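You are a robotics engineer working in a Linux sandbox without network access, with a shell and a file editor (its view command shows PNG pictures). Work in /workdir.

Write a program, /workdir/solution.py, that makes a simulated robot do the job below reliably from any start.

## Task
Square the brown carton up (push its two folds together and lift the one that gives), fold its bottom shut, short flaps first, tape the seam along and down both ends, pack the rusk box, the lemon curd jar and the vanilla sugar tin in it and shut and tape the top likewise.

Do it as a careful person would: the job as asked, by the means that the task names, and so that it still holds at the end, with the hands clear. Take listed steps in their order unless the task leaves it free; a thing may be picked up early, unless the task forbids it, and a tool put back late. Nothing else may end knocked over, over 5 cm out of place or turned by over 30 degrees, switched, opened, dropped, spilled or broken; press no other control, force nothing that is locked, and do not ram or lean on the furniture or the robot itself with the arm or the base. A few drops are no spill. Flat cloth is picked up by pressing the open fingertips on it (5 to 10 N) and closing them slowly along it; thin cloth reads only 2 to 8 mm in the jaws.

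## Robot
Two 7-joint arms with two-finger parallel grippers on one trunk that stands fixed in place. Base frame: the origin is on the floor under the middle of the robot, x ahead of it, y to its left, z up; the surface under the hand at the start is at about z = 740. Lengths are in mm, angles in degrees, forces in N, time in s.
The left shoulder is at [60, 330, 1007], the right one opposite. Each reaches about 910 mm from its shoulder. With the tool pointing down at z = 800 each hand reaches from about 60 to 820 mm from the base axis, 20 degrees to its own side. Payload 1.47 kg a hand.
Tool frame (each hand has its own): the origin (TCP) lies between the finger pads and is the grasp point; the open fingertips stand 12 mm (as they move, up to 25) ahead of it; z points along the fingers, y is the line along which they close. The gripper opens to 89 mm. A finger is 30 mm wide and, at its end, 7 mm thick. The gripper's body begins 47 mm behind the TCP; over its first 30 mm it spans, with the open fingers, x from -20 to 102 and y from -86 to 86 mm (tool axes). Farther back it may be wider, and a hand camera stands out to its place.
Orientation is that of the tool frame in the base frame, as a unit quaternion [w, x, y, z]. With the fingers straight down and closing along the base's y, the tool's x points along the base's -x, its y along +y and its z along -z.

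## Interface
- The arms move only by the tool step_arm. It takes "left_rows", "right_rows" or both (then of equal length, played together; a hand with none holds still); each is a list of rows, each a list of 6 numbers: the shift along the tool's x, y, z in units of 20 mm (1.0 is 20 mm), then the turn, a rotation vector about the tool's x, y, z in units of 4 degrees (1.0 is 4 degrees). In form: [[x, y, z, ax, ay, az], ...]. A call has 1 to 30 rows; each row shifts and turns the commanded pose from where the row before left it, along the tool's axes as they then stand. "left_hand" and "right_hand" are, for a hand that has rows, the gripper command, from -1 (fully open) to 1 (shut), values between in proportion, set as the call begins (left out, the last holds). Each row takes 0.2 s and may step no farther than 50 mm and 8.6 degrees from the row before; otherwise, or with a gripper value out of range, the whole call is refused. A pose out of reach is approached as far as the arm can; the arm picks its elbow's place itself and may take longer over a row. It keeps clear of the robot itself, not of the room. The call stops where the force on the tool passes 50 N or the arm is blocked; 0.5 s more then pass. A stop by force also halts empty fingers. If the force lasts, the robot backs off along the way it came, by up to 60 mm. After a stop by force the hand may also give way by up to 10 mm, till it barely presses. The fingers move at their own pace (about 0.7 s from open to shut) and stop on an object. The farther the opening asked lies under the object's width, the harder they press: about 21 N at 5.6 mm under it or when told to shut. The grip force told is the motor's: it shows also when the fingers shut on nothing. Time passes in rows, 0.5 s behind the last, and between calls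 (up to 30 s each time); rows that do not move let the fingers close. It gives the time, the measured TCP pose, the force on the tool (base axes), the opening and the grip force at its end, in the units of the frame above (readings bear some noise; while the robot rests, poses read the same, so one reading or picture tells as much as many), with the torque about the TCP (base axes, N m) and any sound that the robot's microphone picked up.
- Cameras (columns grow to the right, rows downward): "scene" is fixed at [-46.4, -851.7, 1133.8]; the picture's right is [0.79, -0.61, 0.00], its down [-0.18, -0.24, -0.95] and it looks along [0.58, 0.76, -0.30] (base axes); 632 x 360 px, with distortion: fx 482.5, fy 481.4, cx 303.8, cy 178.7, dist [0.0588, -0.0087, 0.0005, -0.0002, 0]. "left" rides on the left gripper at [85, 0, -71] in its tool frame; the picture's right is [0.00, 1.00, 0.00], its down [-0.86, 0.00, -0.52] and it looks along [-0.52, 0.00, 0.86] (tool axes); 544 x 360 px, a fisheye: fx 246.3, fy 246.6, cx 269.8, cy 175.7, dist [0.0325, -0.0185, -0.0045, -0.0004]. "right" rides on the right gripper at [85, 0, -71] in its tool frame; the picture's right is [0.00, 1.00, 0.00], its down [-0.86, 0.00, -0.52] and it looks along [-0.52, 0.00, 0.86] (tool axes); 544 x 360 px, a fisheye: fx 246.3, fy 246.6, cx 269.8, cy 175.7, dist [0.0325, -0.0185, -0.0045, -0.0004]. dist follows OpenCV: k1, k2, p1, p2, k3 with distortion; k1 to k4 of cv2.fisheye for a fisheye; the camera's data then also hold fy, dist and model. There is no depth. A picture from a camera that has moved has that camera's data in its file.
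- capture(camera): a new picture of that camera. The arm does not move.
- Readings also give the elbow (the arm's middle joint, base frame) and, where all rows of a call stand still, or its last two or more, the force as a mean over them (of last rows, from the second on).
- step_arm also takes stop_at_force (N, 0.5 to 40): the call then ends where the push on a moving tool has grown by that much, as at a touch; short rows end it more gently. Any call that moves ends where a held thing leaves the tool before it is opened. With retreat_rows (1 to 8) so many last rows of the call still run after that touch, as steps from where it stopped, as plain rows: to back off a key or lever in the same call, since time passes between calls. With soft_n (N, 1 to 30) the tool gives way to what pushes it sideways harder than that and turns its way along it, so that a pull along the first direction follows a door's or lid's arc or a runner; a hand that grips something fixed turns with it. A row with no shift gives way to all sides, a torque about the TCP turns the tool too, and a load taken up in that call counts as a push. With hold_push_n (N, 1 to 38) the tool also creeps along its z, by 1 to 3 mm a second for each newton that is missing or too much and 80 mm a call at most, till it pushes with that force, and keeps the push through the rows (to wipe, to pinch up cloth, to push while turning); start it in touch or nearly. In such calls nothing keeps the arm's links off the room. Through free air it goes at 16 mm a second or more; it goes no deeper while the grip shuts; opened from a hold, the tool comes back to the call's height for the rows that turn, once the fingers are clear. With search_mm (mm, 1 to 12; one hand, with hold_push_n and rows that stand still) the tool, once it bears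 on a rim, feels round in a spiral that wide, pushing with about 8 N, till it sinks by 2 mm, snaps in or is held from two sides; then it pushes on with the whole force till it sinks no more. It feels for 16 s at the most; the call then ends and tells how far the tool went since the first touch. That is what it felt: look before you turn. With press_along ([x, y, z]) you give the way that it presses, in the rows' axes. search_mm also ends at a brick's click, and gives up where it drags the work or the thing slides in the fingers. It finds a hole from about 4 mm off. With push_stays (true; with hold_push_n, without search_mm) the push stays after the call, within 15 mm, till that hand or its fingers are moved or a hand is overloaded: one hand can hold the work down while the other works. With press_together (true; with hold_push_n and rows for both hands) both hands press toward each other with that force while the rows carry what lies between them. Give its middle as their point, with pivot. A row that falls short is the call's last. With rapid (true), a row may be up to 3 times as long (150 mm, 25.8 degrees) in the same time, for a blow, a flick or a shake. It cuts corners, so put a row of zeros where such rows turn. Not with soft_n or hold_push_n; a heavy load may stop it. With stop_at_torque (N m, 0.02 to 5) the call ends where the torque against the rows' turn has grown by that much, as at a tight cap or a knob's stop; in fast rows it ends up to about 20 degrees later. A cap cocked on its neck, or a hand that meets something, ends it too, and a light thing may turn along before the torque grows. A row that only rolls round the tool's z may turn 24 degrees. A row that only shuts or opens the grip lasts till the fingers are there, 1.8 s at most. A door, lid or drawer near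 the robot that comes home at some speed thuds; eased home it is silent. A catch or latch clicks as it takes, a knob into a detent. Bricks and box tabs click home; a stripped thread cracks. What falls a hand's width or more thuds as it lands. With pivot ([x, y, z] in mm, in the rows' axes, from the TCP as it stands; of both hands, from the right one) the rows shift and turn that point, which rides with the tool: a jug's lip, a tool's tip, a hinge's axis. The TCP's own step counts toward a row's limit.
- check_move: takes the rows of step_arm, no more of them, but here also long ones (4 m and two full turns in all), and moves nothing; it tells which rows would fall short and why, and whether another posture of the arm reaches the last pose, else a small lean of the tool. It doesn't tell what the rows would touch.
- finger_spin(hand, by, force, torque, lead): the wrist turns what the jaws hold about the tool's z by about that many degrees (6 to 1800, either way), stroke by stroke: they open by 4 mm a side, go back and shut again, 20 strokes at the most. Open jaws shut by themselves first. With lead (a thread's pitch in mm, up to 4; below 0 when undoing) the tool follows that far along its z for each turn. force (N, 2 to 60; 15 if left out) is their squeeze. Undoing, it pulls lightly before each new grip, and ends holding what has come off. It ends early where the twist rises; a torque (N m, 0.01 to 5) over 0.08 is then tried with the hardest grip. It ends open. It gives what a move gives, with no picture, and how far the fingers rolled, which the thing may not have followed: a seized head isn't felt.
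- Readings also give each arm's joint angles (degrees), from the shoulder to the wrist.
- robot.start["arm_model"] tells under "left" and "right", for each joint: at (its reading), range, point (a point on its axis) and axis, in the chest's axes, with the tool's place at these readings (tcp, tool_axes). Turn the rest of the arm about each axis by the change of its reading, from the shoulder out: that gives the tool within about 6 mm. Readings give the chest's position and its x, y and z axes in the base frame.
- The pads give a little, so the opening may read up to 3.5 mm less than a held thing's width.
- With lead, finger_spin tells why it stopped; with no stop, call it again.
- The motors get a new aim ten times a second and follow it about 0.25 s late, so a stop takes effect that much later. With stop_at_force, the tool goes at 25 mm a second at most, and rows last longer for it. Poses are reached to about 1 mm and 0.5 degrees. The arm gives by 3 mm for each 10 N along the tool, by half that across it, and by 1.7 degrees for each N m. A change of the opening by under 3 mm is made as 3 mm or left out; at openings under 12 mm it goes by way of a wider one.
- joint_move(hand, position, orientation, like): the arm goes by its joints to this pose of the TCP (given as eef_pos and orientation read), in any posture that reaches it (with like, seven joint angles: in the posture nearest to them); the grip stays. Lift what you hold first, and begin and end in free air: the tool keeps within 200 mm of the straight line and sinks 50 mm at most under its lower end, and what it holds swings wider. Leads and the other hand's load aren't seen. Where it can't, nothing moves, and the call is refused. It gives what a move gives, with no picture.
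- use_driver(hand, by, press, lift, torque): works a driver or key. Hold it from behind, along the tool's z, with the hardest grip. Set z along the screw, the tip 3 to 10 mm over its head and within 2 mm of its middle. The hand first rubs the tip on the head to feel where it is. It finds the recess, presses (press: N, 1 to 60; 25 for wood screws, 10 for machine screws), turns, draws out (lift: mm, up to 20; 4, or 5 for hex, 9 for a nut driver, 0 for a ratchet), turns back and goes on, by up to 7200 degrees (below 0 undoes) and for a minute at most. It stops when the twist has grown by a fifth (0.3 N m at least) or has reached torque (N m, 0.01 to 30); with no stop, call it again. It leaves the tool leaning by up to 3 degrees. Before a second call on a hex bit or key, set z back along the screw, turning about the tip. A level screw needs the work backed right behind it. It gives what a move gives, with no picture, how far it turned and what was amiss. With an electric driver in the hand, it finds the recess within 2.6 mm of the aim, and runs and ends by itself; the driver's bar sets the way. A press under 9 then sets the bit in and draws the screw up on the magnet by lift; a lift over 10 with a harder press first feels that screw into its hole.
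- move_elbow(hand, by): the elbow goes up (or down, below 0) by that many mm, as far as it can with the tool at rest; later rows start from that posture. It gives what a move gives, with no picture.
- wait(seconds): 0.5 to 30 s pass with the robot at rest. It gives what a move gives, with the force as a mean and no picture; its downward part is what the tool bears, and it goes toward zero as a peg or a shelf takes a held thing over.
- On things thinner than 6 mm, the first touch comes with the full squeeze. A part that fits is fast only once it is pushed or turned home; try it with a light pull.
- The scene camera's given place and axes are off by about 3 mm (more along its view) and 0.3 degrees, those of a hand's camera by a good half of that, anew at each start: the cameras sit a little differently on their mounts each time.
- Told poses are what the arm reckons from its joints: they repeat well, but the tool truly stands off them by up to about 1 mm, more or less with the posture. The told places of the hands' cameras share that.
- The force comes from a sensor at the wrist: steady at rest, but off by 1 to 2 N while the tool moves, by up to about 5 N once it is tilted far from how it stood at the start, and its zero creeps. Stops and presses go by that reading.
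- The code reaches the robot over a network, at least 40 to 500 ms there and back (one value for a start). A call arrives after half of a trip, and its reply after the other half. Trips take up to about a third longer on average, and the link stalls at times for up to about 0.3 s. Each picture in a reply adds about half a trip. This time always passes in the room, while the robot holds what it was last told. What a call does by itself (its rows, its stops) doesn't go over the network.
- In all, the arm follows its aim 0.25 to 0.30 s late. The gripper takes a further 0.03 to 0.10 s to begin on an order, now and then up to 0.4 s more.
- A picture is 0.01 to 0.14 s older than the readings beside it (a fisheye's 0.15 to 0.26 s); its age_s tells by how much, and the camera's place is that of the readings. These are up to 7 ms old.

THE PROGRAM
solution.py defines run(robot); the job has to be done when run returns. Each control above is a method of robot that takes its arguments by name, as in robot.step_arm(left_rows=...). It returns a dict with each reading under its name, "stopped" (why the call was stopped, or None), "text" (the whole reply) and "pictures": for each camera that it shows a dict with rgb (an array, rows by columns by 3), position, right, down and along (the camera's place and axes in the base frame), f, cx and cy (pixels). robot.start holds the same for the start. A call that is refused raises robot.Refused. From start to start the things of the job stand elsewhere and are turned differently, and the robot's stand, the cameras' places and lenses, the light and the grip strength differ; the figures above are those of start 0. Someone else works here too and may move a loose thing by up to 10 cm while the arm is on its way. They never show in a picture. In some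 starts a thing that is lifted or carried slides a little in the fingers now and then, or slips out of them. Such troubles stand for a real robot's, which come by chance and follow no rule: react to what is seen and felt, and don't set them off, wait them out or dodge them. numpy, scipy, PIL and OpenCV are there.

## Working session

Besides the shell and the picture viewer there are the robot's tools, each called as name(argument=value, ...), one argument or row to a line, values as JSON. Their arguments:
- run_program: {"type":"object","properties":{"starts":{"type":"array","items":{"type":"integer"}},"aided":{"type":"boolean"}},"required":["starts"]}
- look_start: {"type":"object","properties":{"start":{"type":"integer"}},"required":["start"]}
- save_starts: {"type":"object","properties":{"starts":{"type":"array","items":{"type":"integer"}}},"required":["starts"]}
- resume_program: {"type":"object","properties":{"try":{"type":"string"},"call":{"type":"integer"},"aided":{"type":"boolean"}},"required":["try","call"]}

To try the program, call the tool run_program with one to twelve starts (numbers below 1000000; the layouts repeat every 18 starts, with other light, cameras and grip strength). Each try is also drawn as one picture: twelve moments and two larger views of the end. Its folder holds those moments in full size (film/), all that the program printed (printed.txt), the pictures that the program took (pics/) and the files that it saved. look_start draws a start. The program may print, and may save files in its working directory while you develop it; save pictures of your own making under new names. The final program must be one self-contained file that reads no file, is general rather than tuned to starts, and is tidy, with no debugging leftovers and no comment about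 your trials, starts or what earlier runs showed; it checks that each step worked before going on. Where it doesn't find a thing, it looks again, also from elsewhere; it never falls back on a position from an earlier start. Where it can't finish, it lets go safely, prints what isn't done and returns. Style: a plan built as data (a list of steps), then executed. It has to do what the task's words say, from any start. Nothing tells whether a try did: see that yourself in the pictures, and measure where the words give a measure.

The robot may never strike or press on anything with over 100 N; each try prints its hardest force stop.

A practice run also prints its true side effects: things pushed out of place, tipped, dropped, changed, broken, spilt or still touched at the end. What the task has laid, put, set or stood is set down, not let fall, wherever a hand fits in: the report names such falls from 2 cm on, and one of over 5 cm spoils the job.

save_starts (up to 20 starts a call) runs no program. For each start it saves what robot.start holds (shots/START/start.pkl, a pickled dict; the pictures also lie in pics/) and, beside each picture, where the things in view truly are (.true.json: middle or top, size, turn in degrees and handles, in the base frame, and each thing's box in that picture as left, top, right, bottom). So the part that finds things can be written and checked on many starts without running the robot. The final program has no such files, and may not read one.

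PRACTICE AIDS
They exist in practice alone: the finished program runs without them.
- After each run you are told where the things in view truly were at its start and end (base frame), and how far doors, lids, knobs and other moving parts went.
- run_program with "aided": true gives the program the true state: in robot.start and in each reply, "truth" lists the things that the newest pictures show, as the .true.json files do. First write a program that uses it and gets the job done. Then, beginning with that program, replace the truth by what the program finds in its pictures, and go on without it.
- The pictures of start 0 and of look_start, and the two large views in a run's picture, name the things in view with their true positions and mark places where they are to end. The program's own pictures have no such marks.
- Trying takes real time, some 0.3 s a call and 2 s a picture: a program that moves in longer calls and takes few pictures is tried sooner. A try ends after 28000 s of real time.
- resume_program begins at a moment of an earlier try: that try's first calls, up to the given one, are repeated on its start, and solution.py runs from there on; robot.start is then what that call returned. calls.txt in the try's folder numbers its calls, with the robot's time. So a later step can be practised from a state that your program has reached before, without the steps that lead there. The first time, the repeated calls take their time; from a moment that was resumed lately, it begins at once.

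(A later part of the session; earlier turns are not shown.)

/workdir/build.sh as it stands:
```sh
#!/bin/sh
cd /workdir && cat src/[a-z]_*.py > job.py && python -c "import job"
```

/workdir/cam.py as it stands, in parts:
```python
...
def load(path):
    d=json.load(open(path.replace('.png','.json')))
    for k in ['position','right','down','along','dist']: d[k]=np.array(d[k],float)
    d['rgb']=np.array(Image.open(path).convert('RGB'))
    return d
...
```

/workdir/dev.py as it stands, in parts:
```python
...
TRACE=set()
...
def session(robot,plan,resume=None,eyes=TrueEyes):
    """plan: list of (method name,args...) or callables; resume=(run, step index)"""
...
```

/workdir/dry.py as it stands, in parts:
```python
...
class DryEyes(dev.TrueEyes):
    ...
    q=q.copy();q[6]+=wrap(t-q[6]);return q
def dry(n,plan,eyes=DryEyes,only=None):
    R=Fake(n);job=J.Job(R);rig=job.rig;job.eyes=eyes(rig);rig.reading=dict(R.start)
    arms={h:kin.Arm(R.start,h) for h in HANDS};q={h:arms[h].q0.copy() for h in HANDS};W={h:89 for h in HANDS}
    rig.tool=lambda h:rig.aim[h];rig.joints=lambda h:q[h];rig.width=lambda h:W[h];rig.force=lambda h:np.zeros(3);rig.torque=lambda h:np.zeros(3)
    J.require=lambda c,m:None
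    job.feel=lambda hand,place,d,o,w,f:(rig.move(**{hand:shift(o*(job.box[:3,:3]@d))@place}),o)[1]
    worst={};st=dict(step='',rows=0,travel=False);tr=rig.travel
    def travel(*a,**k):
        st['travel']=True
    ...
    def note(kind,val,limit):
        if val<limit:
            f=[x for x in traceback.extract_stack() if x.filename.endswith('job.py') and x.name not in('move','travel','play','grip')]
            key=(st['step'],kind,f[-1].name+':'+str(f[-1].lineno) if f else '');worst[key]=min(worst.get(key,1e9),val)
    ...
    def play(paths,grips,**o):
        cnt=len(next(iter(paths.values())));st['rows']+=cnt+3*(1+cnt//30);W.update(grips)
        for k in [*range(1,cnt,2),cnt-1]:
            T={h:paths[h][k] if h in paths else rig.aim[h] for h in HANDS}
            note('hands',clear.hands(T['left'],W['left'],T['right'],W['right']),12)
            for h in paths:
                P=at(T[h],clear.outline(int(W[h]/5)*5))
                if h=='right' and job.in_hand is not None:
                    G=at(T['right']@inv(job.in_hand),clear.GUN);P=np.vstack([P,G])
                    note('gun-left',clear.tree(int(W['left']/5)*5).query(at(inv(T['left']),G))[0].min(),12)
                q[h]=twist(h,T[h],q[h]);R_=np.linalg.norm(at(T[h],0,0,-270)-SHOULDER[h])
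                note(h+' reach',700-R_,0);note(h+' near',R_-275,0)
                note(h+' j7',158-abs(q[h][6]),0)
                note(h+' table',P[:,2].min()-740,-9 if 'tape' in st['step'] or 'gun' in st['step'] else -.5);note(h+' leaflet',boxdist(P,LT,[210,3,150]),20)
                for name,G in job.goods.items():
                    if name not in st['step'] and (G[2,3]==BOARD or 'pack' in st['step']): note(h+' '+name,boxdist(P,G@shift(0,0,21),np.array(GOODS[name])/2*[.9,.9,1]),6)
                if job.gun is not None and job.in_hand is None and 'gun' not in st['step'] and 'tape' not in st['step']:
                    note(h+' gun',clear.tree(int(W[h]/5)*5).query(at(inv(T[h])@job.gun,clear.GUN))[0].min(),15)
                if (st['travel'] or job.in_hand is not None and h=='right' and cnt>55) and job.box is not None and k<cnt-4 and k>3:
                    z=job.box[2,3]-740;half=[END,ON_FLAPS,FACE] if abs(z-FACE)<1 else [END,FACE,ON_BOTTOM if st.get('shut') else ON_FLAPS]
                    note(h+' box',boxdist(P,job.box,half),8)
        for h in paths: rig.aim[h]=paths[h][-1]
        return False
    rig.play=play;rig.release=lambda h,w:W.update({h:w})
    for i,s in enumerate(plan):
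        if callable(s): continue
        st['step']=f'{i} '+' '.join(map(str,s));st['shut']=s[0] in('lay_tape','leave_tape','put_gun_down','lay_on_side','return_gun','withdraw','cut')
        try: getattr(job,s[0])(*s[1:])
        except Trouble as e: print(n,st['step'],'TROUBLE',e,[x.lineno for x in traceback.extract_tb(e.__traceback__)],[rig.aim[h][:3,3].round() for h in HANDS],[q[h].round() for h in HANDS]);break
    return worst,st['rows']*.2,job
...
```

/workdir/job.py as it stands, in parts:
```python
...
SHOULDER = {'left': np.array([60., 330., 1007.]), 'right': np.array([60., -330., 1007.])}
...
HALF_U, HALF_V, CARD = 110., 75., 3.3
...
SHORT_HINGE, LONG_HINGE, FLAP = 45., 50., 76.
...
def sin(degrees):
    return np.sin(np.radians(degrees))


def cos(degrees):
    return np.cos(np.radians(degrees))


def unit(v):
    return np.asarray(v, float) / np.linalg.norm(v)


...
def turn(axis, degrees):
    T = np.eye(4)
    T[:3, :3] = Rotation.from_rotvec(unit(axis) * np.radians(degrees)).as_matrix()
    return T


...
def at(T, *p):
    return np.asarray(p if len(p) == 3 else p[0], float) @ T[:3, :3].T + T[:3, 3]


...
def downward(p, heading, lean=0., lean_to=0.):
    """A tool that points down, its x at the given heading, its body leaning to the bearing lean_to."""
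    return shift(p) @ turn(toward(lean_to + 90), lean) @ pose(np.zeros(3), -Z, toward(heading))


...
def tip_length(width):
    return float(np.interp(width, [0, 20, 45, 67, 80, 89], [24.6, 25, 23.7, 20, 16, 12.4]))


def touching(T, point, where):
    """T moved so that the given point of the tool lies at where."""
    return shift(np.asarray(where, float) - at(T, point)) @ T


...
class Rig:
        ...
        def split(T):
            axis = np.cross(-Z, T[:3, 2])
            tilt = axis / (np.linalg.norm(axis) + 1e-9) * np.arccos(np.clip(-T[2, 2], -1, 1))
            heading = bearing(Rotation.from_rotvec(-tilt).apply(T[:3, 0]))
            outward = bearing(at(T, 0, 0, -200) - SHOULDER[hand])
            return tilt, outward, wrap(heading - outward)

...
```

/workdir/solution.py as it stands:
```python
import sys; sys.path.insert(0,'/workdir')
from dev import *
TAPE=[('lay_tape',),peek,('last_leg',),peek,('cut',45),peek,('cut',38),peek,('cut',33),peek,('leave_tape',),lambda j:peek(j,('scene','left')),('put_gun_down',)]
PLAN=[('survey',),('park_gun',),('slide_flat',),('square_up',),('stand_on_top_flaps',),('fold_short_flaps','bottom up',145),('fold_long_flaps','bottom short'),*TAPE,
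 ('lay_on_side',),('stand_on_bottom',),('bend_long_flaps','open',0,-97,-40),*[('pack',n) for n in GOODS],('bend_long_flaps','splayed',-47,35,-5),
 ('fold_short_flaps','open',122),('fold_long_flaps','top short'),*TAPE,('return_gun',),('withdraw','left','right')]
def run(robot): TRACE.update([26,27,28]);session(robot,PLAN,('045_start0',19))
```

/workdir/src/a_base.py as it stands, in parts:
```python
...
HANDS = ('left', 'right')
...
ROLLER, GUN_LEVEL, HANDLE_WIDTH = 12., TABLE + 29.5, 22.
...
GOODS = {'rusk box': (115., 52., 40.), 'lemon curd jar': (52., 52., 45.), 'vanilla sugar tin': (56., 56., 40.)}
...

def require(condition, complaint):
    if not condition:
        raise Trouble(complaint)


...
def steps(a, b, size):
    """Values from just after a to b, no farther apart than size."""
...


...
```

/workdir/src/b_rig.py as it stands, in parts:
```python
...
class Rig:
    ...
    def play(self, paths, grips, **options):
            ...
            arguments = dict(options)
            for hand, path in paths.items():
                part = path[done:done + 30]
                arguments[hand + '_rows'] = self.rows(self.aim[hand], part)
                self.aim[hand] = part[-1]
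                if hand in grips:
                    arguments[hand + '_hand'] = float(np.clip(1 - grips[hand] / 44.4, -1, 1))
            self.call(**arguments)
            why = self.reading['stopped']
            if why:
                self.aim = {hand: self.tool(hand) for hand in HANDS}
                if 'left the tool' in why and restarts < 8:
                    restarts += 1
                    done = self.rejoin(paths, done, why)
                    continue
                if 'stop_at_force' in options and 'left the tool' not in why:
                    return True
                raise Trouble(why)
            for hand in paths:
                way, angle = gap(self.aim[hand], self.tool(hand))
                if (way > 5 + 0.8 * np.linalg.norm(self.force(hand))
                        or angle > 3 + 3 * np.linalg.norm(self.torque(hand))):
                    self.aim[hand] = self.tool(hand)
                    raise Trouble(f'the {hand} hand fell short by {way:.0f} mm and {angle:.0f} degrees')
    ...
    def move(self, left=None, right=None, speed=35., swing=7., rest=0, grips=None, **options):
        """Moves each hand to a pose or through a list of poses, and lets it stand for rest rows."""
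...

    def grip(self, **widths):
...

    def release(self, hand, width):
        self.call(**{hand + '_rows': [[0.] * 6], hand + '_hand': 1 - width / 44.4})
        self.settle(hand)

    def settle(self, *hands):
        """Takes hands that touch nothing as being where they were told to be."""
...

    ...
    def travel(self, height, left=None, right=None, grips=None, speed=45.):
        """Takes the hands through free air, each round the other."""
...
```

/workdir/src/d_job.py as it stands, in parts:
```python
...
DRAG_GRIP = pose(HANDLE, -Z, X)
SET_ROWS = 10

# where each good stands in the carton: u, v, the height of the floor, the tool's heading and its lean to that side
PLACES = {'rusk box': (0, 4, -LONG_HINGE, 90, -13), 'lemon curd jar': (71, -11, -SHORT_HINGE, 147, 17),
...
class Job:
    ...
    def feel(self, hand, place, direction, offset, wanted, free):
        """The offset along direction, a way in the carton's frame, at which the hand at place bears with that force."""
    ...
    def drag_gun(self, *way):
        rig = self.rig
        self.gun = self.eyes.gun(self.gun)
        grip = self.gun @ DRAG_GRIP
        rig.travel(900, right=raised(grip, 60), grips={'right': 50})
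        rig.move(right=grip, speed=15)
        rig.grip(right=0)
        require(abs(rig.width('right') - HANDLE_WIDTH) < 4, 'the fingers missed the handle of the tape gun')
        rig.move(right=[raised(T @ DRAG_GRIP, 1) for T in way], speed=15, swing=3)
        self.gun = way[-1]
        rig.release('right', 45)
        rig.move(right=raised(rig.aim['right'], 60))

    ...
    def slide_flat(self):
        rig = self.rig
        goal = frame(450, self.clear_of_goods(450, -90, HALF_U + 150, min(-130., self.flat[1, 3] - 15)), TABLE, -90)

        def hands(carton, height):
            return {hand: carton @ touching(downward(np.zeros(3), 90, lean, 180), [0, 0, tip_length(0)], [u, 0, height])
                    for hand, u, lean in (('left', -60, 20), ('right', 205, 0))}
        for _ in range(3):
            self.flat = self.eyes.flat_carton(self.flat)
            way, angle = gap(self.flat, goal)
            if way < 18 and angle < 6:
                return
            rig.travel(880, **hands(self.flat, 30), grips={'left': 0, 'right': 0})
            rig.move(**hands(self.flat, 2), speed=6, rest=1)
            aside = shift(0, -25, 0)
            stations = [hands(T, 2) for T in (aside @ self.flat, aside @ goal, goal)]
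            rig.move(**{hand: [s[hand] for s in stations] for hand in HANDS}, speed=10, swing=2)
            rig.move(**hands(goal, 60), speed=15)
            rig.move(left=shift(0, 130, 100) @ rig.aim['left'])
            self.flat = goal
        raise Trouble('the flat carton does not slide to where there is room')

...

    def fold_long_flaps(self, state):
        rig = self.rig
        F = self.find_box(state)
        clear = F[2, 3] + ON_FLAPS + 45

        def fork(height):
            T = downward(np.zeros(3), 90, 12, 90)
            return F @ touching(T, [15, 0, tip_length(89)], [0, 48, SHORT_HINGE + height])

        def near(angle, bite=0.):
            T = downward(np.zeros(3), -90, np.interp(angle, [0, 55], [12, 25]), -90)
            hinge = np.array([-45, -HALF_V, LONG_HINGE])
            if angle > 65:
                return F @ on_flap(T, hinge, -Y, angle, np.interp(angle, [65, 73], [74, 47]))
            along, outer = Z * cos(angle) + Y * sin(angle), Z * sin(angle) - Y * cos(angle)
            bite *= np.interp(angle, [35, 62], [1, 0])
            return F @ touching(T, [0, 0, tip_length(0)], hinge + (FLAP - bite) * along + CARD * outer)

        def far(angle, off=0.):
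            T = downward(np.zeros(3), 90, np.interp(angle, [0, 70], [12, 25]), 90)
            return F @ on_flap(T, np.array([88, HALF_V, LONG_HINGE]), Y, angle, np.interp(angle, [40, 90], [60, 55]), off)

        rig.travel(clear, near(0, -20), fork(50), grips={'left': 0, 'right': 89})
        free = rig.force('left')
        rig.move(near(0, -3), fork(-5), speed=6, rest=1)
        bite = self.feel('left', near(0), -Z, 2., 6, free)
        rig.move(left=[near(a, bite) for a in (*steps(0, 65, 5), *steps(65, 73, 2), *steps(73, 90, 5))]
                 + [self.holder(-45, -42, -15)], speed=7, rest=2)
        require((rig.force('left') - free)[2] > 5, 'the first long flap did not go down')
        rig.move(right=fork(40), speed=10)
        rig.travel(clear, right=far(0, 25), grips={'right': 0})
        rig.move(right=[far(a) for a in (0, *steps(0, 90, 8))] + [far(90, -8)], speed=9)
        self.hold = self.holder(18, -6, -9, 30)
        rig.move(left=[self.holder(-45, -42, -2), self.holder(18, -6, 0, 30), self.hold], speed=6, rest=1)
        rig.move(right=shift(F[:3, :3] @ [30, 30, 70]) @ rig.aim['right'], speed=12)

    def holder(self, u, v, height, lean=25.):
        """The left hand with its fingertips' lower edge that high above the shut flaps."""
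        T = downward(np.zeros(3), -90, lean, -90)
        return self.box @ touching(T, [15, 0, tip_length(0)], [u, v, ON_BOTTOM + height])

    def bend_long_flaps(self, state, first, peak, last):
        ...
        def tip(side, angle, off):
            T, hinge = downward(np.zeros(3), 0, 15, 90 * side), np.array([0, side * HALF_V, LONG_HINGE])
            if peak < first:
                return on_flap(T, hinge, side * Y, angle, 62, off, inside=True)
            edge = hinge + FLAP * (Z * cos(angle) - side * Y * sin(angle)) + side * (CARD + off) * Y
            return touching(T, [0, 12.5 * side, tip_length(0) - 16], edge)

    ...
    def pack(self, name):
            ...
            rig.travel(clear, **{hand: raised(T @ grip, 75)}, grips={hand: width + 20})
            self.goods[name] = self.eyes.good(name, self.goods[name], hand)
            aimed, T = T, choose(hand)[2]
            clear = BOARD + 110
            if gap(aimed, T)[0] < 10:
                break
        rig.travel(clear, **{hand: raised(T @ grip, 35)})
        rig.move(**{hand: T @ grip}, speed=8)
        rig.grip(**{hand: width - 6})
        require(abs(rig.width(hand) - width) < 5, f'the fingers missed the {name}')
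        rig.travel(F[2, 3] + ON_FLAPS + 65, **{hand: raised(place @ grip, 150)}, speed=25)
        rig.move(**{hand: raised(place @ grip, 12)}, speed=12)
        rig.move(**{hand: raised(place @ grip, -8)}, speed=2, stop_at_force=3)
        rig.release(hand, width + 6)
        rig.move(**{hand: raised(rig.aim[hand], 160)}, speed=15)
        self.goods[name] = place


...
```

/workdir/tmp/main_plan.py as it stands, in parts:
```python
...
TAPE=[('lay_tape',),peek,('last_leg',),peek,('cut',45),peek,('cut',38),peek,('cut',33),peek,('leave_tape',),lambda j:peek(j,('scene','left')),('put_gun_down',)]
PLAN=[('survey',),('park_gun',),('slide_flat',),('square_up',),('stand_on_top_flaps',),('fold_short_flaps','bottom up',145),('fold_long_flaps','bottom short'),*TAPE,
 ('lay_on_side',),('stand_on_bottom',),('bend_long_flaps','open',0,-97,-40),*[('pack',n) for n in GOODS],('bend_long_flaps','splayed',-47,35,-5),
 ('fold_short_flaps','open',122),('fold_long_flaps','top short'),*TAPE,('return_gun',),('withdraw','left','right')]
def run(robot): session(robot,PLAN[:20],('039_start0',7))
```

View /workdir/runs/048_start0/film.png

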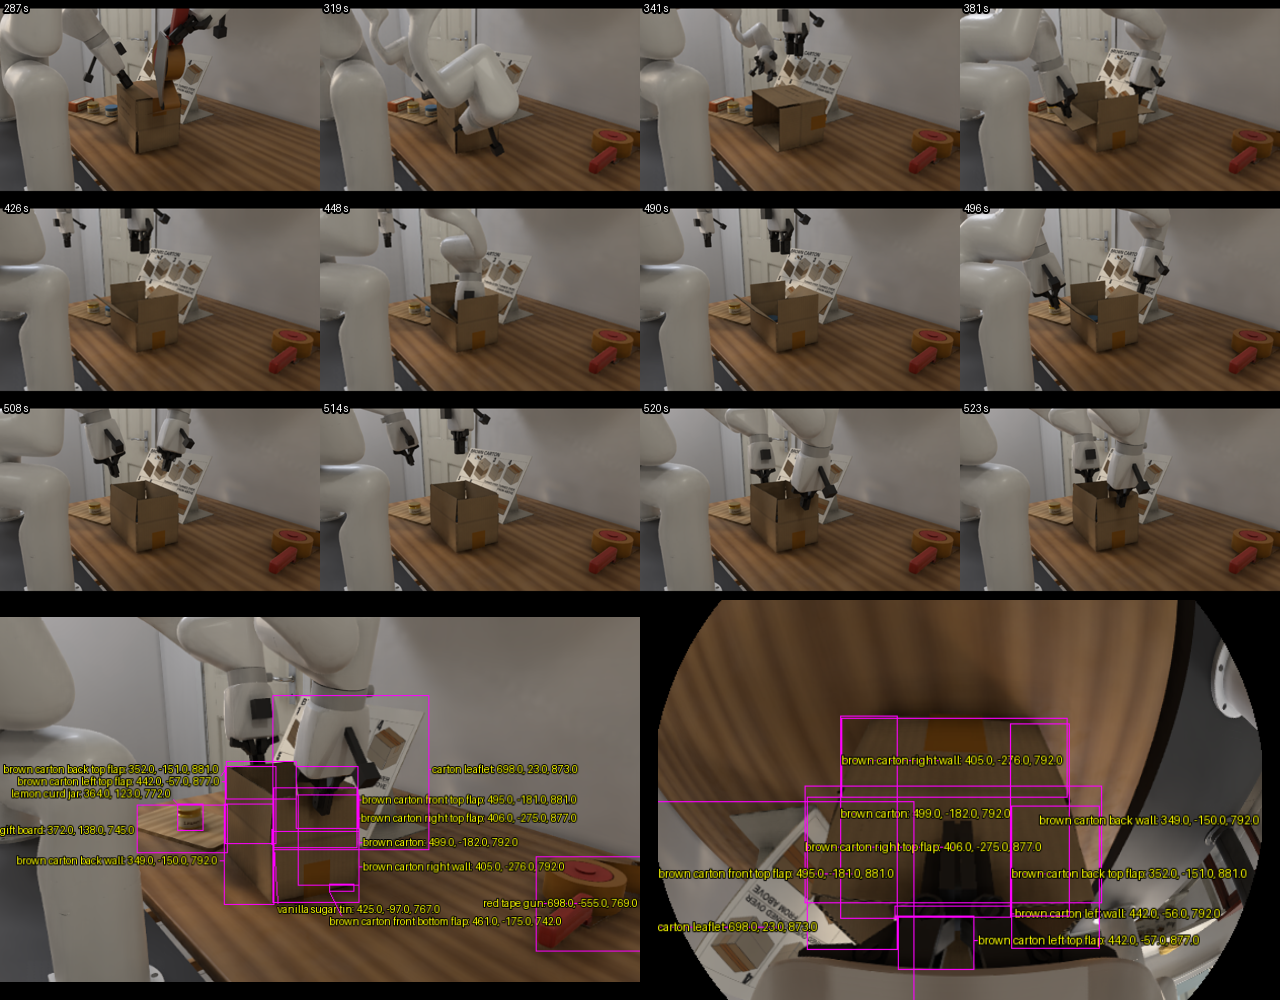

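```bash
cd /workdir; python - <<'E'
s=open('src/a_base.py').read()
s=s.replace('''def require(''','''class Dropped(Trouble):
    """What a hand held has left its fingers."""


def require(''')
open('src/a_base.py','w').write(s)
s=open('src/b_rig.py').read()
s=s.replace("""for hand in HANDS}

    def tool(""","""for hand in HANDS}
        self.holds = {}

    def tool(""")
s=s.replace("""            why = self.reading['stopped']
            if why:
""","""            why = self.reading['stopped']
            for hand, width in list(self.holds.items()):
                if self.width(hand) < width - 3.5:
                    del self.holds[hand]
                    self.settle(*HANDS)
                    raise Dropped(f'the {hand} hand lost what it held')
            if why:
""")
s=s.replace("""    def release(self, hand, width):
""","""    def take(self, hand, width, opening, name):
        self.grip(**{hand: opening})
        require(abs(self.width(hand) - width) < 4, f'the fingers missed the {name}')
        self.holds[hand] = self.width(hand)

    def release(self, hand, width):
        self.holds.pop(hand, None)
""")
open('src/b_rig.py','w').write(s)
s=open('src/d_job.py').read()
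s=s.replace("""        rig.grip(right=0)
        require(abs(rig.width('right') - HANDLE_WIDTH) < 4, 'the fingers missed the handle of the tape gun')
""","""        rig.take('right', HANDLE_WIDTH, 0, 'handle of the tape gun')
""")
s=s.replace("""        rig.grip(**{hand: width - 6})
        require(abs(rig.width(hand) - width) < 5, f'the fingers missed the {name}')
""","""        rig.take(hand, width - 1, width - 9, name)
""")
s=s.replace("def fold_long_flaps(self, state):","def fold_long_flaps(self, state, first):")
s=s.replace("""rig.travel(clear, near(0, -20), fork(50)""","""rig.travel(clear, near(first, -20), fork(50)""")
s=s.replace("rig.move(near(0, -3), fork(-5)","rig.move(near(first, -3), fork(-5)")
s=s.replace("self.feel('left', near(0), -Z","self.feel('left', near(first), -Z")
s=s.replace("(*steps(0, 65, 5)","(*steps(first, 65, 5)")
s=s.replace("right=far(0, 25)","right=far(first, 25)").replace("for a in (0, *steps(0, 90, 8))]","for a in (first, *steps(first, 90, 8))]")
open('src/d_job.py','w').write(s)
s=open('tmp/main_plan.py').read()
s=s.replace("'bottom short')","'bottom short',0)").replace("'top short')","'top short',-7)").replace("-47,35,-5","-47,14,-18")
s=s.replace("*[('pack',n) for n in GOODS]","*[retry('pack',n) for n in GOODS]").replace("TAPE=[","""def retry(*st):
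    def step(j):
        for k in range(3):
            try: return getattr(j,st[0])(*st[1:])
            except Dropped as e: print('DROP',e)
    step.__name__=str(st);return step
TAPE=[""")
open('tmp/main_plan.py','w').write(s)
s=s.replace("def run(robot): session(robot,PLAN[:20],('039_start0',7))","def run(robot): TRACE.update([26,27,28]);session(robot,PLAN,('045_start0',19))")
open('solution.py','w').write(s)
E
./build.sh
```

```text
(no output)
```

resume_program(
  try="045_start0",
  call=117,
  aided=true,
)

```text
start 0: the program ran to its end; ended at 490 s after 80 calls; force stops 0; side effects: none; picture: runs/049_start0/film.png
truly, at the start (base frame, mm): brown carton middle [399.0, -190.0, 742.0], turned -68.0 degrees; rusk box middle [342.0, 223.0, 770.0], turned 23.0 degrees; brown carton inside top [357.0, -207.0, 818.0], turned -68.0 degrees; lemon curd jar middle [363.0, 135.0, 772.0], turned 20.0 degrees; vanilla sugar tin middle [412.0, 57.0, 770.0], turned 20.0 degrees; brown carton back wall middle [455.0, -328.0, 751.0], turned to 178.0 degrees (shut 90.0, open 0.0); gift board middle [372.0, 138.0, 745.0], turned 20.0 degrees; brown carton back top flap middle [538.0, -295.0, 751.0], turned to 0.0 degrees (shut 90.0, open 0.0); brown carton back bottom flap middle [373.0, -362.0, 751.0], turned to 0.0 degrees (shut 90.0, open 0.0); brown carton right top flap middle [547.0, -329.0, 744.0], turned to -0.0 degrees (shut 90.0, open 0.0); brown carton right bottom flap middle [390.0, -393.0, 744.0], turned to -0.0 degrees (shut 90.0, open 0.0); carton leaflet middle [698.0, 23.0, 873.0], turned -90.0 degrees; brown carton left wall middle [385.0, -157.0, 748.0], turned to 2.0 degrees (shut 90.0, open 0.0); brown carton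 front top flap middle [481.0, -156.0, 742.0], turned to 0.0 degrees (shut 90.0, open 0.0); brown carton front bottom flap middle [316.0, -223.0, 742.0], turned to 0.0 degrees (shut 90.0, open 0.0); brown carton left top flap middle [464.0, -125.0, 748.0], turned to 0.0 degrees (shut 90.0, open 0.0)
truly, at the end (base frame, mm): brown carton middle [511.0, -183.0, 792.0], turned -97.0 degrees; rusk box middle [438.0, -173.0, 764.0], turned -7.0 degrees; brown carton inside top [435.0, -174.0, 748.0], turned -97.0 degrees; lemon curd jar middle [414.0, -244.0, 770.0], turned 64.0 degrees; vanilla sugar tin middle [434.0, -102.0, 767.0], turned -34.0 degrees; brown carton front top flap middle [541.0, -187.0, 867.0], turned to -51.9 degrees (shut 90.0, open 0.0); brown carton back top flap middle [330.0, -154.0, 867.0], turned to -51.6 degrees (shut 90.0, open 0.0); brown carton back wall middle [359.0, -158.0, 792.0], turned to 87.6 degrees (shut 90.0, open 0.0); brown carton left top flap middle [449.0, -60.0, 877.0], turned to 0.0 degrees (shut 90.0, open 0.0); brown carton right top flap middle [421.0, -282.0, 877.0], turned to -0.0 degrees (shut 90.0, open 0.0); brown carton front bottom flap middle [473.0, -179.0, 742.0], turned to 90.2 degrees (shut 90.0, open 0.0); brown carton back bottom flap middle [397.0, -163.0, 742.0], turned to 90.1 degrees (shut 90.0, open 0.0); brown carton left wall middle [449.0, -60.0, 792.0], turned to 92.4 degrees (shut 90.0, open 0.0); brown carton right wall middle [421.0, -282.0, 792.0], turned to 92.4 degrees (shut 90.0, open 0.0); carton leaflet middle [698.0, 23.0, 873.0], turned -90.0 degrees; brown carton left bottom flap middle [443.0, -97.0, 746.0], turned to 89.9 degrees (shut 90.0, open 0.0)
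truly, parts that move: brown carton back wall turns from 90 (shut) to 0 (open) degrees: 178 at the start, 87.6 to 178 on the way, 87.6 at the end; brown carton back top flap turns from 90 (shut) to 0 (open) degrees: 0 at the start, -94.9 to 1.2 on the way, -51.6 at the end; brown carton back bottom flap turns from 90 (shut) to 0 (open) degrees: 0 at the start, 0 to 90.1 on the way, 90.1 at the end; brown carton right top flap turns from 90 (shut) to 0 (open) degrees: -0 at the start, -0 to -0 on the way, -0 at the end; brown carton right bottom flap turns from 90 (shut) to 0 (open) degrees: -0 at the start, -0 to 90 on the way, 89.9 at the end; brown carton left wall turns from 90 (shut) to 0 (open) degrees: 2 at the start, 2 to 92.4 on the way, 92.4 at the end; brown carton front top flap turns from 90 (shut) to 0 (open) degrees: 0 at the start, -95.7 to 0.2 on the way, -51.9 at the end; brown carton front bottom flap turns from 90 (shut) to 0 (open) degrees: 0 at the start, 0 to 90.3 on the way, 90.2 at the end
:[ 418 -240 789] F[ 1.2 0. -0.2] w51 q[ 43 11 -24 136 -6 49 -27] stopped in row 9 (right hand): the force on the tool changed by as much as was asked; the 
  #176 t448 step1 r:[ 418 -240 789] F[0.9 0.2 0.3] w58 q[ 43 11 -24 136 -6 49 -27] 
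  #177 t451 step11 r:[ 418 -239 949] F[0.8 0.5 0.3] w58 q[ 43 -7 -22 125 -11 76 -25] 
== step 25 (resume call 177) ('pack', 'vanilla sugar tin')
  #178 t455 step14 r:[ 418 -186 1064] F[0.1 0.3 0.2] w58 q[ 40 -19 -15 120 -5 78 33] 
   TRUE splayed [511.0, -183.0, 792.0] -97.0 90 bBf=90 btf=-52 bw=88 fBf=90 ftf=-52 lBf=90 ltf=0 lw=92 rBf=90 rtf=-0 rw=92
   off prior [0. 0. 0.] 0.0
  #180 t457 step8 l:[ 400 500 1030] F[-0.4 0.2 -0.1] w0 q[ 13 -23 -34 125 -13 75 -15] 
  #181 t460 step10 r:[416 56 868] F[0.6 0.1 0.6] w76 q[ 48 25 -7 100 18 68 43] 
  #183 t462 step8 r:[417 56 828] F[ 0.4 -0.1 -0.3] w76 q[ 48 28 -7 103 18 61 41] 
  #184 t464 step5 r:[415 56 792] F[ 0.4 -0.1 0.1] w76 q[ 48 31 -6 104 19 58 40] 
  #185 t466 step1 r:[416 56 793] F[ 0.3 0.1 -0.1] w55 q[ 48 31 -6 104 19 58 40] 
  #186 t471 step22 r:[ 434 -106 941] F[-0.5 0. -1.3] w55 q[ 38 -4 -15 126 19 60 77] 
  #187 t474 step12 r:[ 435 -105 804] F[-0.2 0.1 -1.2] w55 q[ 42 11 -17 134 32 40 64] 
  #188 t476 step10 r:[ 436 -105 790] F[ 0.1 -0.1 0. ] w55 q[ 41 13 -16 134 34 38 62] stopped in row 9 (right hand): the force on the tool changed by as much as was asked; the 
  #189 t477 step1 r:[ 436 -105 790] F[-0.2 0. -0.6] w62 q[ 41 13 -16 134 34 38 62] 
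  #190 t480 step11 r:[ 435 -106 950] F[ 0. 0. -0.2] w62 q[ 40 -5 -17 126 18 60 78] 
== step 26 (resume call 190) ('bend_long_flaps', 'splayed', -47, 14, -18)
  #191 t484 step14 r:[ 417 -187 1063] F[ 0.2 0.1 -0.1] w62 q[ 44 -20 -19 120 -6 79 35] 
      > [511.0, -183.0, 792.0] -97.0 90 bBf=90 btf=-52 bw=88 fBf=90 ftf=-52 lBf=90 ltf=0 lw=92 rtf=-0 rw=92
   TRUE splayed [511.0, -183.0, 792.0] -97.0 90 bBf=90 btf=-52 bw=88 fBf=90 ftf=-52 lBf=90 ltf=0 lw=92 rBf=90 rtf=-0 rw=92
   off prior [0. 0. 0.] 0.0
  #194 t489 step21 l:[ 268 -141 965] F[-0.6 0.8 -0.9] w0 q[ 51 5 21 114 -18 56 -14] r:[ 604 -195 964] F[ 0.4 -0.2 -0.1] w0 q[ 30 34 -26 73 17 92 101] 
TROUBLE the left hand fell short by 66 mm and 2 degrees
   TRUE [511.0, -183.0, 792.0] -97.0 90 bBf=90 btf=-52 bw=88 fBf=90 ftf=-52 lBf=90 ltf=0 lw=92 rtf=-0 rw=92
   TRUE [511.0, -183.0, 792.0] -97.0 90 bBf=90 btf=-52 bw=88 fBf=90 ftf=-52 lBf=90 ltf=0 lw=92 rtf=-0 rw=92
   TRUE [511.0, -183.0, 792.0] -97.0 90 bBf=90 btf=-52 bw=88 fBf=90 ftf=-52 lBf=90 ltf=0 lw=92 rtf=-0 rw=92
```

```bash
cd /workdir; grep -n "step 21" -A22 runs/049_start0/printed.txt | cut -c1-200; tail -3 runs/049_start0/calls.txt | cut -c1-600
```

```text
20:== step 21 (resume call 133) ('stand_on_bottom',)
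21-  #134 t335 step3 l:[500 76 920] F[-0.2 0.6 -0.6] w46 q[ 28 34 -28 97 64 102 88] 
22-  #135 t341 step27 r:[ 452 -193 1056] F[ 0.1 0. -0.4] w44 q[ 12 -12 6 115 2 77 25] 
23-   TRUE taped on side [468.0, -183.0, 895.0] -97.0 180 bBf=90 bw=88 fBf=90 ftf=0 ltf=0 lw=92 rBf=90 rtf=-0 rw=92
24-   off prior [1.4 0.2 0. ] 0.0
25-  #137 t346 step16 l:[454 -8 861] F[-0.9 -0.4 -2.1] w46 q[ 48 7 -11 140 147 32 -40] r:[ 417 -353 858] F[-1.4 1.7 -0.7] w44 q[ 51 -4 -88 156 79 65 -30] 
26-  #138 t347 step4 l:[452 -22 862] F[-1. -0.3 -2.1] w46 q[ 49 8 -11 139 149 31 -41] r:[ 417 -337 858] F[-1.5 1.9 -0.9] w44 q[ 44 -8 -78 158 80 60 -30] 
27-  #139 t351 step10 l:[450 -39 860] F[-2. 7.1 -2.1] w45 q[ 55 10 -14 137 152 30 -41] r:[ 421 -319 859] F[-1.3 -5.6 -0.2] w44 q[ 44 -11 -74 160 84 56 -30] 
28-  #140 t355 step18 l:[486 -38 838] F[-0.3 8.7 1. ] w45 q[ 32 43 -13 88 58 86 94] r:[ 448 -317 834] F[-0.5 -6.2 -2.6] w45 q[ 18 38 -47 113 57 104 61] 
29-  #141 t356 step4 l:[486 -38 829] F[0.4 8.5 2.2] w45 q[ 32 44 -13 88 58 86 94] r:[ 448 -317 824] F[-0.5 -6.1 -0.2] w44 q[ 18 40 -46 113 58 104 60] 
30-  #142 t358 step6 l:[487 -16 889] F[ 0.1 0.7 -0.1] w44 q[ 30 37 -14 90 55 90 97] r:[ 444 -338 885] F[-1.2 1.9 -1. ] w44 q[ 18 34 -50 111 52 110 64] 
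31-== step 22 (resume call 142) ('bend_long_flaps', 'open', 0, -97, -40)
32-  #143 t360 step3 l:[499 81 921] F[-0.1 0.6 -0.2] w44 q[ 23 32 -17 92 50 98 92] 
33-  #144 t364 step21 r:[ 408 -183 1064] F[-0.2 0.1 -0.2] w44 q[ 50 -22 -23 121 -8 80 38] 
34-   TRUE open [501.0, -182.0, 792.0] -97.0 90 btf=1 bw=88 fBf=90 ftf=0 lBf=90 ltf=0 lw=92 rtf=-0 rw=92
35-   off prior [1.1 0.1 0. ] 0.0
36-  #146 t371 step30 l:[381 -81 966] F[-0.7 0.3 -0.5] w0 q[ 48 3 6 116 -6 52 -21] r:[ 475 -240 974] F[ 0.4 0.4 -0.4] w0 q[ 38 2 -28 112 5 80 96] 
37-  #147 t374 step6 l:[ 367 -166 930] F[-0.7 0.3 -0.9] w0 q[ 56 18 7 103 -18 52 -24] r:[ 483 -180 929] F[0.4 0.3 0.2] w0 q[ 40 10 -24 111 10 75 108] 
38-  #148 t380 step30 l:[ 284 -156 864] F[0.8 0.3 3.1] w0 q[ 61 15 9 118 -25 42 -10] r:[ 568 -191 864] F[0.1 0.6 4.2] w0 q[ 35 30 -27 95 18 73 99] 
39-  #149 t384 step14 l:[ 312 -159 920] F[-0.9 0.3 -0.6] w0 q[ 58 13 10 112 -20 50 -17] r:[ 539 -188 920] F[ 0.1 0.2 -0.6] w0 q[ 38 21 -28 98 14 78 103] 
40-  #150 t385 step4 l:[ 311 -158 990] F[-0.6 -0.1 -1. ] w0 q[ 57 9 11 105 -17 60 -21] r:[ 539 -187 989] F[ 0.4 0.4 -0.8] w0 q[ 37 18 -28 90 13 88 105] 
41-== step 23 (resume call 150) ('pack', 'rusk box')
42-  #151 t388 step8 l:[343 100 990] F[-0.9 0.4 -0.5] w0 q[ 49 -31 -5 146 -14 54 -45] 
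195 489.6 s capture
196 489.8 s capture
197 489.9 s capture
```

```bash
cd /workdir; cat kin.py; cat clear.py | head -40
```

```text
from core import *
class Arm:
    def __init__(s,start,h):
        m=start['arm_model'][h];s.h=h
        C=shift(start['chest position']);C[:3,:3]=np.array(start['chest axes']).T
        s.q0=np.array(m['at']);s.lim=np.array(m['range']);s.pt=at(C,np.array(m['point']));s.ax=np.array(m['axis'])@C[:3,:3].T
        s.ax/=np.linalg.norm(s.ax,axis=1)[:,None]
        T=shift(m['tcp']);T[:3,:3]=Rot.from_matrix(np.array(m['tool_axes']).T).as_matrix();s.T0=C@T
        s.K=[np.cross(np.eye(3),a) for a in s.ax]
    def fk(s,q):
        R=np.eye(3);t=np.zeros(3);P=np.zeros((7,3));A=np.zeros((7,3))
        for i,a in enumerate(np.radians(q-s.q0)):
            P[i]=R@s.pt[i]+t;A[i]=R@s.ax[i];K=s.K[i]
            R=R@(np.eye(3)+np.sin(a)*K+(1-np.cos(a))*K@K);t=P[i]-R@s.pt[i]
        M=shift(t);M[:3,:3]=R
        return M@s.T0,P,A
    def ik(s,T,q,it=60,lift=0):
        q=np.array(q,float)
        for k in range(it):
            F,P,A=s.fk(q)
            e=np.r_[(T[:3,3]-F[:3,3])/300,Rot.from_matrix(T[:3,:3]@F[:3,:3].T).as_rotvec()]
            if np.linalg.norm(e)<1e-3 and (not lift or k>it-10): break
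            J=np.vstack([np.cross(A,F[:3,3]-P).T/300,A.T])
            Ji=J.T@np.linalg.inv(J@J.T+1e-3*np.eye(6));d=Ji@e
            if lift and k<=it-10:
                gz=np.r_[np.cross(A[:3],P[3]-P[:3])[:,2]/300,np.zeros(4)];d+=(np.eye(7)-Ji@J)@gz*lift
            d*=min(1,0.3/np.abs(d).max())
            q=np.clip(q+np.degrees(d),s.lim[:,0]+2,s.lim[:,1]-2)
        return q,gap(s.fk(q)[0],T)
"""gripper outline and clearances (dev only)"""
import itertools,functools
import numpy as np
from scipy.spatial import cKDTree
from job import at,tip_length,inv
def box(x,y,z,s=9):
    g=[np.linspace(a,b,max(2,int(abs(b-a)/s)+2)) for a,b in (x,y,z)]
    P=np.array(list(itertools.product(*g)))
    return P[np.any([(P[:,i]==g[i][0])|(P[:,i]==g[i][-1]) for i in range(3)],0)]
@functools.lru_cache(None)
def outline(w):
    tl=tip_length(w);K=np.interp(w,[0,45,89],[52,72,87]);kz=np.interp(w,[0,45,89],[-42,-50,-68]);P=[]
    for s in (1,-1):
        P+=[box((-15,15),(s*w/2,s*(w/2+6.5)),(tl-39,tl),6),box((-8,8),(s*w/2,s*(w/2+12.5)),(tl-39,tl-7.6)),box((-10,10),(s*30,s*K),(kz-15,kz+8))]
    P+=[box((-22,32),(-50,50),(-123,-45),12),box((-58,-32),(-16,16),(-123,-76)),box((74,105),(-14,14),(-100,-62))]
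    a=np.radians(np.arange(0,360,20));P+=[np.c_[48*np.cos(a),48*np.sin(a),0*a+z] for z in range(-130,-300,-15)]
    return np.vstack(P)
@functools.lru_cache(None)
def tree(w): return cKDTree(outline(w))
def hands(L,wl,R,wr):
    return tree(int(wl/5)*5).query(at(inv(L)@R,outline(int(wr/5)*5)))[0].min()
a=np.radians(np.arange(0,360,15))
GUN=np.vstack([np.c_[-106+54.5*np.cos(a),58.5+54.5*np.sin(a),0*a+z] for z in(-29,0,26)]+[box((-295,-163),(22,44),(-14,14)),box((-60,12),(-12,28),(-29,26))])
def lowest(T,w): return at(T,outline(int(w/5)*5))[:,2].min()
```

```bash
cd /workdir; cat > arms.py <<'E'
"""arms.py run : least distance between the arms' links in the logged states"""
import sys,re,pickle,numpy as np,kin
st=pickle.load(open('/workdir/shots/0/start.pkl','rb'));A={h[0]:kin.Arm(st,h) for h in('left','right')}
def chain(h,q):
    T,P,ax=A[h].fk(np.array(q,float));W=T[:3,3]-270*T[:3,2];e=P[3].copy()
    pts=[np.array([60,330*(1 if h=='l' else -1),1007.]),e,P[5],W,T[:3,3]-100*T[:3,2]]
    return np.vstack([np.linspace(a,b,12) for a,b in zip(pts,pts[1:])])
if __name__=='__main__':
  for run in sys.argv[1:]:
    import glob
    q={};step=''
    for l in open(glob.glob(f'/workdir/runs/{run}*/printed.txt')[0]):
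        if l.startswith('=='): step=l.strip()[3:60]
        for h,v in re.findall(r'([lr]):\[[^q]*q\[([^\]]*)\]',l): q[h]=[int(x) for x in v.split()]
        if len(q)==2 and l.startswith('  #'):
            D=np.linalg.norm(chain('l',q['l'])[:,None]-chain('r',q['r'])[None],axis=-1);i,j=np.unravel_index(D.argmin(),D.shape)
            if D.min()<190: print(run,step,l.split()[0],round(D.min()),'L',round(i/12,1),'R',round(j/12,1))
E
python arms.py 039 045 048 049
```

```text
039 step 6 (resume call 53) ('fold_long_flaps', 'bottom short #60 136 L 3.3 R 1.7
039 step 6 (resume call 53) ('fold_long_flaps', 'bottom short #62 128 L 3.4 R 1.7
039 step 6 (resume call 53) ('fold_long_flaps', 'bottom short #64 127 L 3.4 R 1.7
039 step 6 (resume call 53) ('fold_long_flaps', 'bottom short #66 127 L 3.4 R 1.7
039 step 6 (resume call 53) ('fold_long_flaps', 'bottom short #68 143 L 2.9 R 1.6
039 step 6 (resume call 53) ('fold_long_flaps', 'bottom short #70 148 L 3.9 R 3.9
039 step 6 (resume call 53) ('fold_long_flaps', 'bottom short #76 143 L 2.9 R 1.4
039 step 6 (resume call 53) ('fold_long_flaps', 'bottom short #78 171 L 2.9 R 1.3
039 step 7 (resume call 78) ('lay_tape',) #80 159 L 3.3 R 3.9
039 step 7 (resume call 78) ('lay_tape',) #82 172 L 2.9 R 0.8
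039 step 7 (resume call 78) ('lay_tape',) #89 108 L 2.9 R 1.2
039 step 7 (resume call 78) ('lay_tape',) #90 97 L 2.9 R 1.2
039 step 7 (resume call 78) ('lay_tape',) #91 102 L 2.9 R 1.2
039 step 7 (resume call 78) ('lay_tape',) #92 101 L 2.9 R 1.2
039 step 7 (resume call 78) ('lay_tape',) #93 101 L 2.9 R 1.2
039 step 7 (resume call 78) ('lay_tape',) #94 125 L 2.9 R 1.2
039 step 7 (resume call 78) ('lay_tape',) #95 125 L 2.9 R 1.2
039 step 7 (resume call 78) ('lay_tape',) #96 185 L 2.9 R 1.1
045 step 7 (resume call 78) ('lay_tape',) #89 92 L 2.9 R 1.2
045 step 7 (resume call 78) ('lay_tape',) #90 95 L 2.9 R 1.2
045 step 7 (resume call 78) ('lay_tape',) #91 99 L 2.9 R 1.2
045 step 7 (resume call 78) ('lay_tape',) #92 101 L 2.9 R 1.2
045 step 7 (resume call 78) ('lay_tape',) #93 101 L 2.9 R 1.2
045 step 7 (resume call 78) ('lay_tape',) #94 101 L 2.9 R 1.2
045 step 7 (resume call 78) ('lay_tape',) #95 126 L 2.9 R 1.2
045 step 7 (resume call 78) ('lay_tape',) #96 126 L 2.9 R 1.2
045 step 7 (resume call 78) ('lay_tape',) #97 126 L 2.9 R 1.2
045 step 7 (resume call 78) ('lay_tape',) #98 187 L 2.9 R 1.1
048 step 22 (resume call 142) ('bend_long_flaps', 'open', 0,  #147 95 L 2.9 R 1.5
048 step 22 (resume call 142) ('bend_long_flaps', 'open', 0,  #148 135 L 2.9 R 0.8
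048 step 22 (resume call 142) ('bend_long_flaps', 'open', 0,  #149 113 L 2.9 R 1.2
048 step 22 (resume call 142) ('bend_long_flaps', 'open', 0,  #150 107 L 2.9 R 1.2
048 step 26 (resume call 191) ('bend_long_flaps', 'splayed',  #195 131 L 2.9 R 0.8
048 step 26 (resume call 191) ('bend_long_flaps', 'splayed',  #197 97 L 2.9 R 1.6
048 step 26 (resume call 191) ('bend_long_flaps', 'splayed',  #198 123 L 2.9 R 1.3
048 step 26 (resume call 191) ('bend_long_flaps', 'splayed',  #200 111 L 2.9 R 1.3
049 step 22 (resume call 142) ('bend_long_flaps', 'open', 0,  #147 90 L 2.9 R 1.5
049 step 22 (resume call 142) ('bend_long_flaps', 'open', 0,  #148 132 L 2.9 R 0.8
049 step 22 (resume call 142) ('bend_long_flaps', 'open', 0,  #149 121 L 2.9 R 1.2
049 step 22 (resume call 142) ('bend_long_flaps', 'open', 0,  #150 109 L 2.9 R 1.2
049 step 26 (resume call 190) ('bend_long_flaps', 'splayed',  #194 121 L 3.1 R 0.9
```

```bash
cd /workdir; python - <<'E'
s=open('dry.py').read()
s=s.replace("def dry(n,plan","""def links(h,T,swivel):
    S=SHOULDER[h];W=at(T,0,0,-270);d=np.linalg.norm(W-S);a=(W-S)/d;l1,l2=298,min(425,max(400,d-290));p=(d*d+l1*l1-l2*l2)/2/d
    up=unit(Z-a*a[2]);E=S+p*a+np.sqrt(max(l1*l1-p*p,0))*(cos(swivel)*up+sin(swivel)*np.cross(a,up))
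    pts=[S,E,W,at(T,0,0,-100)];return np.vstack([np.linspace(a,b,12) for a,b in zip(pts,pts[1:])])
def armgap(T):
    return min(np.linalg.norm(links('left',T['left'],-s)[:,None]-links('right',T['right'],s)[None],axis=-1).min() for s in (-15,0))
def dry(n,plan""")
s=s.replace("            for h in paths:\n                P=at","            note('arms',armgap(T),150)\n            for h in paths:\n                P=at")
s=s.replace("        if callable(s): continue\n","        s=getattr(s,'step',s)\n        if callable(s): continue\n")
s=s.replace("rig.release=lambda h,w:W.update({h:w})","rig.release=lambda h,w:W.update({h:w});rig.take=lambda h,w,o,n:W.update({h:w})")
open('dry.py','w').write(s)
for f in('solution.py','tmp/main_plan.py'):
    s=open(f).read();s=s.replace("step.__name__=str(st);","step.__name__=str(st);step.step=st;");open(f,'w').write(s)
E
python dry.py 0 3 16 | grep -v "j7\|table\|rusk"
```

```text
0 [ 425. -185.] 626s | 3 [ 425. -170.] 638s | 16 [ 425. -292.] 625s | 
2 slide_flat | right reach | slide_flat:458 1 [(-3, 16)]
6 fold_long_flaps bottom short 0 | arms | fold_long_flaps:617 3 [(52, 16), (102, 0), (109, 3)]
6 fold_long_flaps bottom short 0 | arms | fold_long_flaps:619 3 [(50, 16), (99, 0), (105, 3)]
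6 fold_long_flaps bottom short 0 | arms | fold_long_flaps:620 3 [(51, 16), (99, 0), (106, 3)]
6 fold_long_flaps bottom short 0 | arms | fold_long_flaps:621 3 [(50, 16), (99, 0), (105, 3)]
6 fold_long_flaps bottom short 0 | arms | fold_long_flaps:624 3 [(94, 16), (127, 0), (132, 3)]
6 fold_long_flaps bottom short 0 | arms | fold_long_flaps:628 3 [(75, 16), (112, 0), (118, 3)]
6 fold_long_flaps bottom short 0 | arms | fold_long_flaps:629 3 [(88, 16), (123, 0), (129, 3)]
6 fold_long_flaps bottom short 0 | arms | fold_long_flaps:625 1 [(127, 16)]
6 fold_long_flaps bottom short 0 | arms | fold_long_flaps:626 1 [(116, 16)]
7 lay_tape | arms | find_box:386 2 [(114, 16), (148, 0)]
7 lay_tape | arms | lay_tape:669 3 [(54, 0), (54, 3), (75, 16)]
7 lay_tape | arms | lay_tape:671 3 [(55, 3), (56, 0), (80, 16)]
7 lay_tape | arms | lay_tape:675 3 [(62, 0), (62, 3), (83, 16)]
7 lay_tape | arms | lay_tape:676 3 [(57, 3), (58, 0), (81, 16)]
7 lay_tape | arms | lay_tape:677 3 [(87, 0), (88, 3), (94, 16)]
7 lay_tape | arms | lay_tape:678 3 [(54, 16), (72, 0), (74, 3)]
7 lay_tape | arms | lay_tape:679 3 [(68, 16), (125, 0), (134, 3)]
7 lay_tape | arms | pick_gun:426 1 [(107, 16)]
7 lay_tape | arms | pick_gun:428 1 [(128, 16)]
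7 lay_tape | arms | pick_gun:429 1 [(141, 16)]
7 lay_tape | arms | pick_gun:432 1 [(139, 16)]
13 cut 38 | arms | cut:689 1 [(137, 16)]
15 cut 33 | arms | cut:689 1 [(127, 16)]
17 leave_tape | arms | leave_tape:694 1 [(127, 16)]
17 leave_tape | arms | leave_tape:695 1 [(143, 16)]
21 stand_on_bottom | right near | roll:555 1 [(-4, 3)]
22 bend_long_flaps open 0 -97 -40 | arms | bend_long_flaps:651 3 [(57, 16), (80, 0), (85, 3)]
22 bend_long_flaps open 0 -97 -40 | arms | bend_long_flaps:652 3 [(43, 16), (86, 0), (92, 3)]
22 bend_long_flaps open 0 -97 -40 | arms | bend_long_flaps:653 3 [(17, 16), (86, 0), (96, 3)]
26 bend_long_flaps splayed -47 14 -18 | arms | bend_long_flaps:651 3 [(40, 16), (117, 0), (128, 3)]
26 bend_long_flaps splayed -47 14 -18 | arms | bend_long_flaps:652 3 [(32, 16), (89, 0), (95, 3)]
26 bend_long_flaps splayed -47 14 -18 | arms | bend_long_flaps:653 3 [(18, 16), (87, 0), (97, 3)]
27 fold_short_flaps open 122 | arms | find_box:385 1 [(80, 16)]
28 fold_long_flaps top short -7 | arms | fold_long_flaps:617 3 [(51, 16), (104, 0), (111, 3)]
28 fold_long_flaps top short -7 | arms | fold_long_flaps:619 3 [(47, 16), (100, 0), (107, 3)]
28 fold_long_flaps top short -7 | arms | fold_long_flaps:620 3 [(49, 16), (101, 0), (108, 3)]
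28 fold_long_flaps top short -7 | arms | fold_long_flaps:621 3 [(47, 16), (98, 0), (104, 3)]
28 fold_long_flaps top short -7 | arms | fold_long_flaps:624 3 [(126, 16), (146, 0), (146, 3)]
28 fold_long_flaps top short -7 | arms | fold_long_flaps:628 3 [(118, 16), (140, 0), (144, 3)]
28 fold_long_flaps top short -7 | arms | fold_long_flaps:626 1 [(150, 16)]
```

```bash
cd /workdir; python - <<'E'
s=open('src/d_job.py').read()
s=s.replace("""            T = downward(np.zeros(3), -90, np.interp(angle, [0, 55], [12, 25]), -90)
""","""            T = ASIDE @ downward(np.zeros(3), -90, np.interp(angle, [0, 55], [12, 25]), -90)
""")
s=s.replace("return F @ touching(T, [0, 0, tip_length(0)], hinge + (FLAP - bite)","return F @ touching(T, [0, 6, tip_length(0)], hinge + (FLAP - bite)")
s=s.replace("""        T = downward(np.zeros(3), -90, lean, -90)
        return self.box @ touching(T, [15, 0, tip_length(0)]""","""        T = ASIDE @ downward(np.zeros(3), -90, lean, -90)
        return self.box @ touching(T, [15, 6, tip_length(0)]""")
s=s.replace("""            T, hinge = downward(np.zeros(3), 0, 15, 90 * side), np.array([0, side * HALF_V, LONG_HINGE])
""","""            T = (ASIDE if side < 0 else np.eye(4)) @ downward(np.zeros(3), 0, 15, 90 * side)
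            hinge = np.array([-25, side * HALF_V, LONG_HINGE])
""")
s=s.replace("SET_ROWS = 10\n","SET_ROWS = 10\nASIDE = turn(Y, -28)\n")
open('src/d_job.py','w').write(s)
E
./build.sh; sed -i 's/\[:45\]/[:70]/' dry.py; python dry.py 0 3 16 | grep -v "j7\|table\|rusk"
```

```text
0 [ 425. -185.] 624s | 3 [ 425. -170.] 635s | 16 [ 425. -292.] 622s | 
2 slide_flat | right reach | slide_flat:459 1 [(-3, 16)]
7 lay_tape | arms | lay_tape:673 2 [(123, 16), (148, 0)]
7 lay_tape | gun-left | lay_tape:678 3 [(8, 0), (8, 3), (8, 16)]
7 lay_tape | gun-left | lay_tape:679 3 [(9, 0), (9, 3), (9, 16)]
7 lay_tape | arms | lay_tape:671 1 [(138, 16)]
7 lay_tape | arms | lay_tape:677 1 [(127, 16)]
7 lay_tape | arms | lay_tape:678 1 [(129, 16)]
7 lay_tape | arms | lay_tape:680 1 [(139, 16)]
21 stand_on_bottom | right near | roll:556 1 [(-4, 3)]
22 bend_long_flaps open 0 -97 -40 | hands | bend_long_flaps:653 3 [(2, 0), (2, 3), (2, 16)]
29 lay_tape | gun-left | lay_tape:678 3 [(8, 0), (8, 3), (8, 16)]
29 lay_tape | gun-left | lay_tape:679 3 [(9, 0), (9, 3), (9, 16)]
42 return_gun | right reach | drag_gun:407 1 [(-1, 16)]
```

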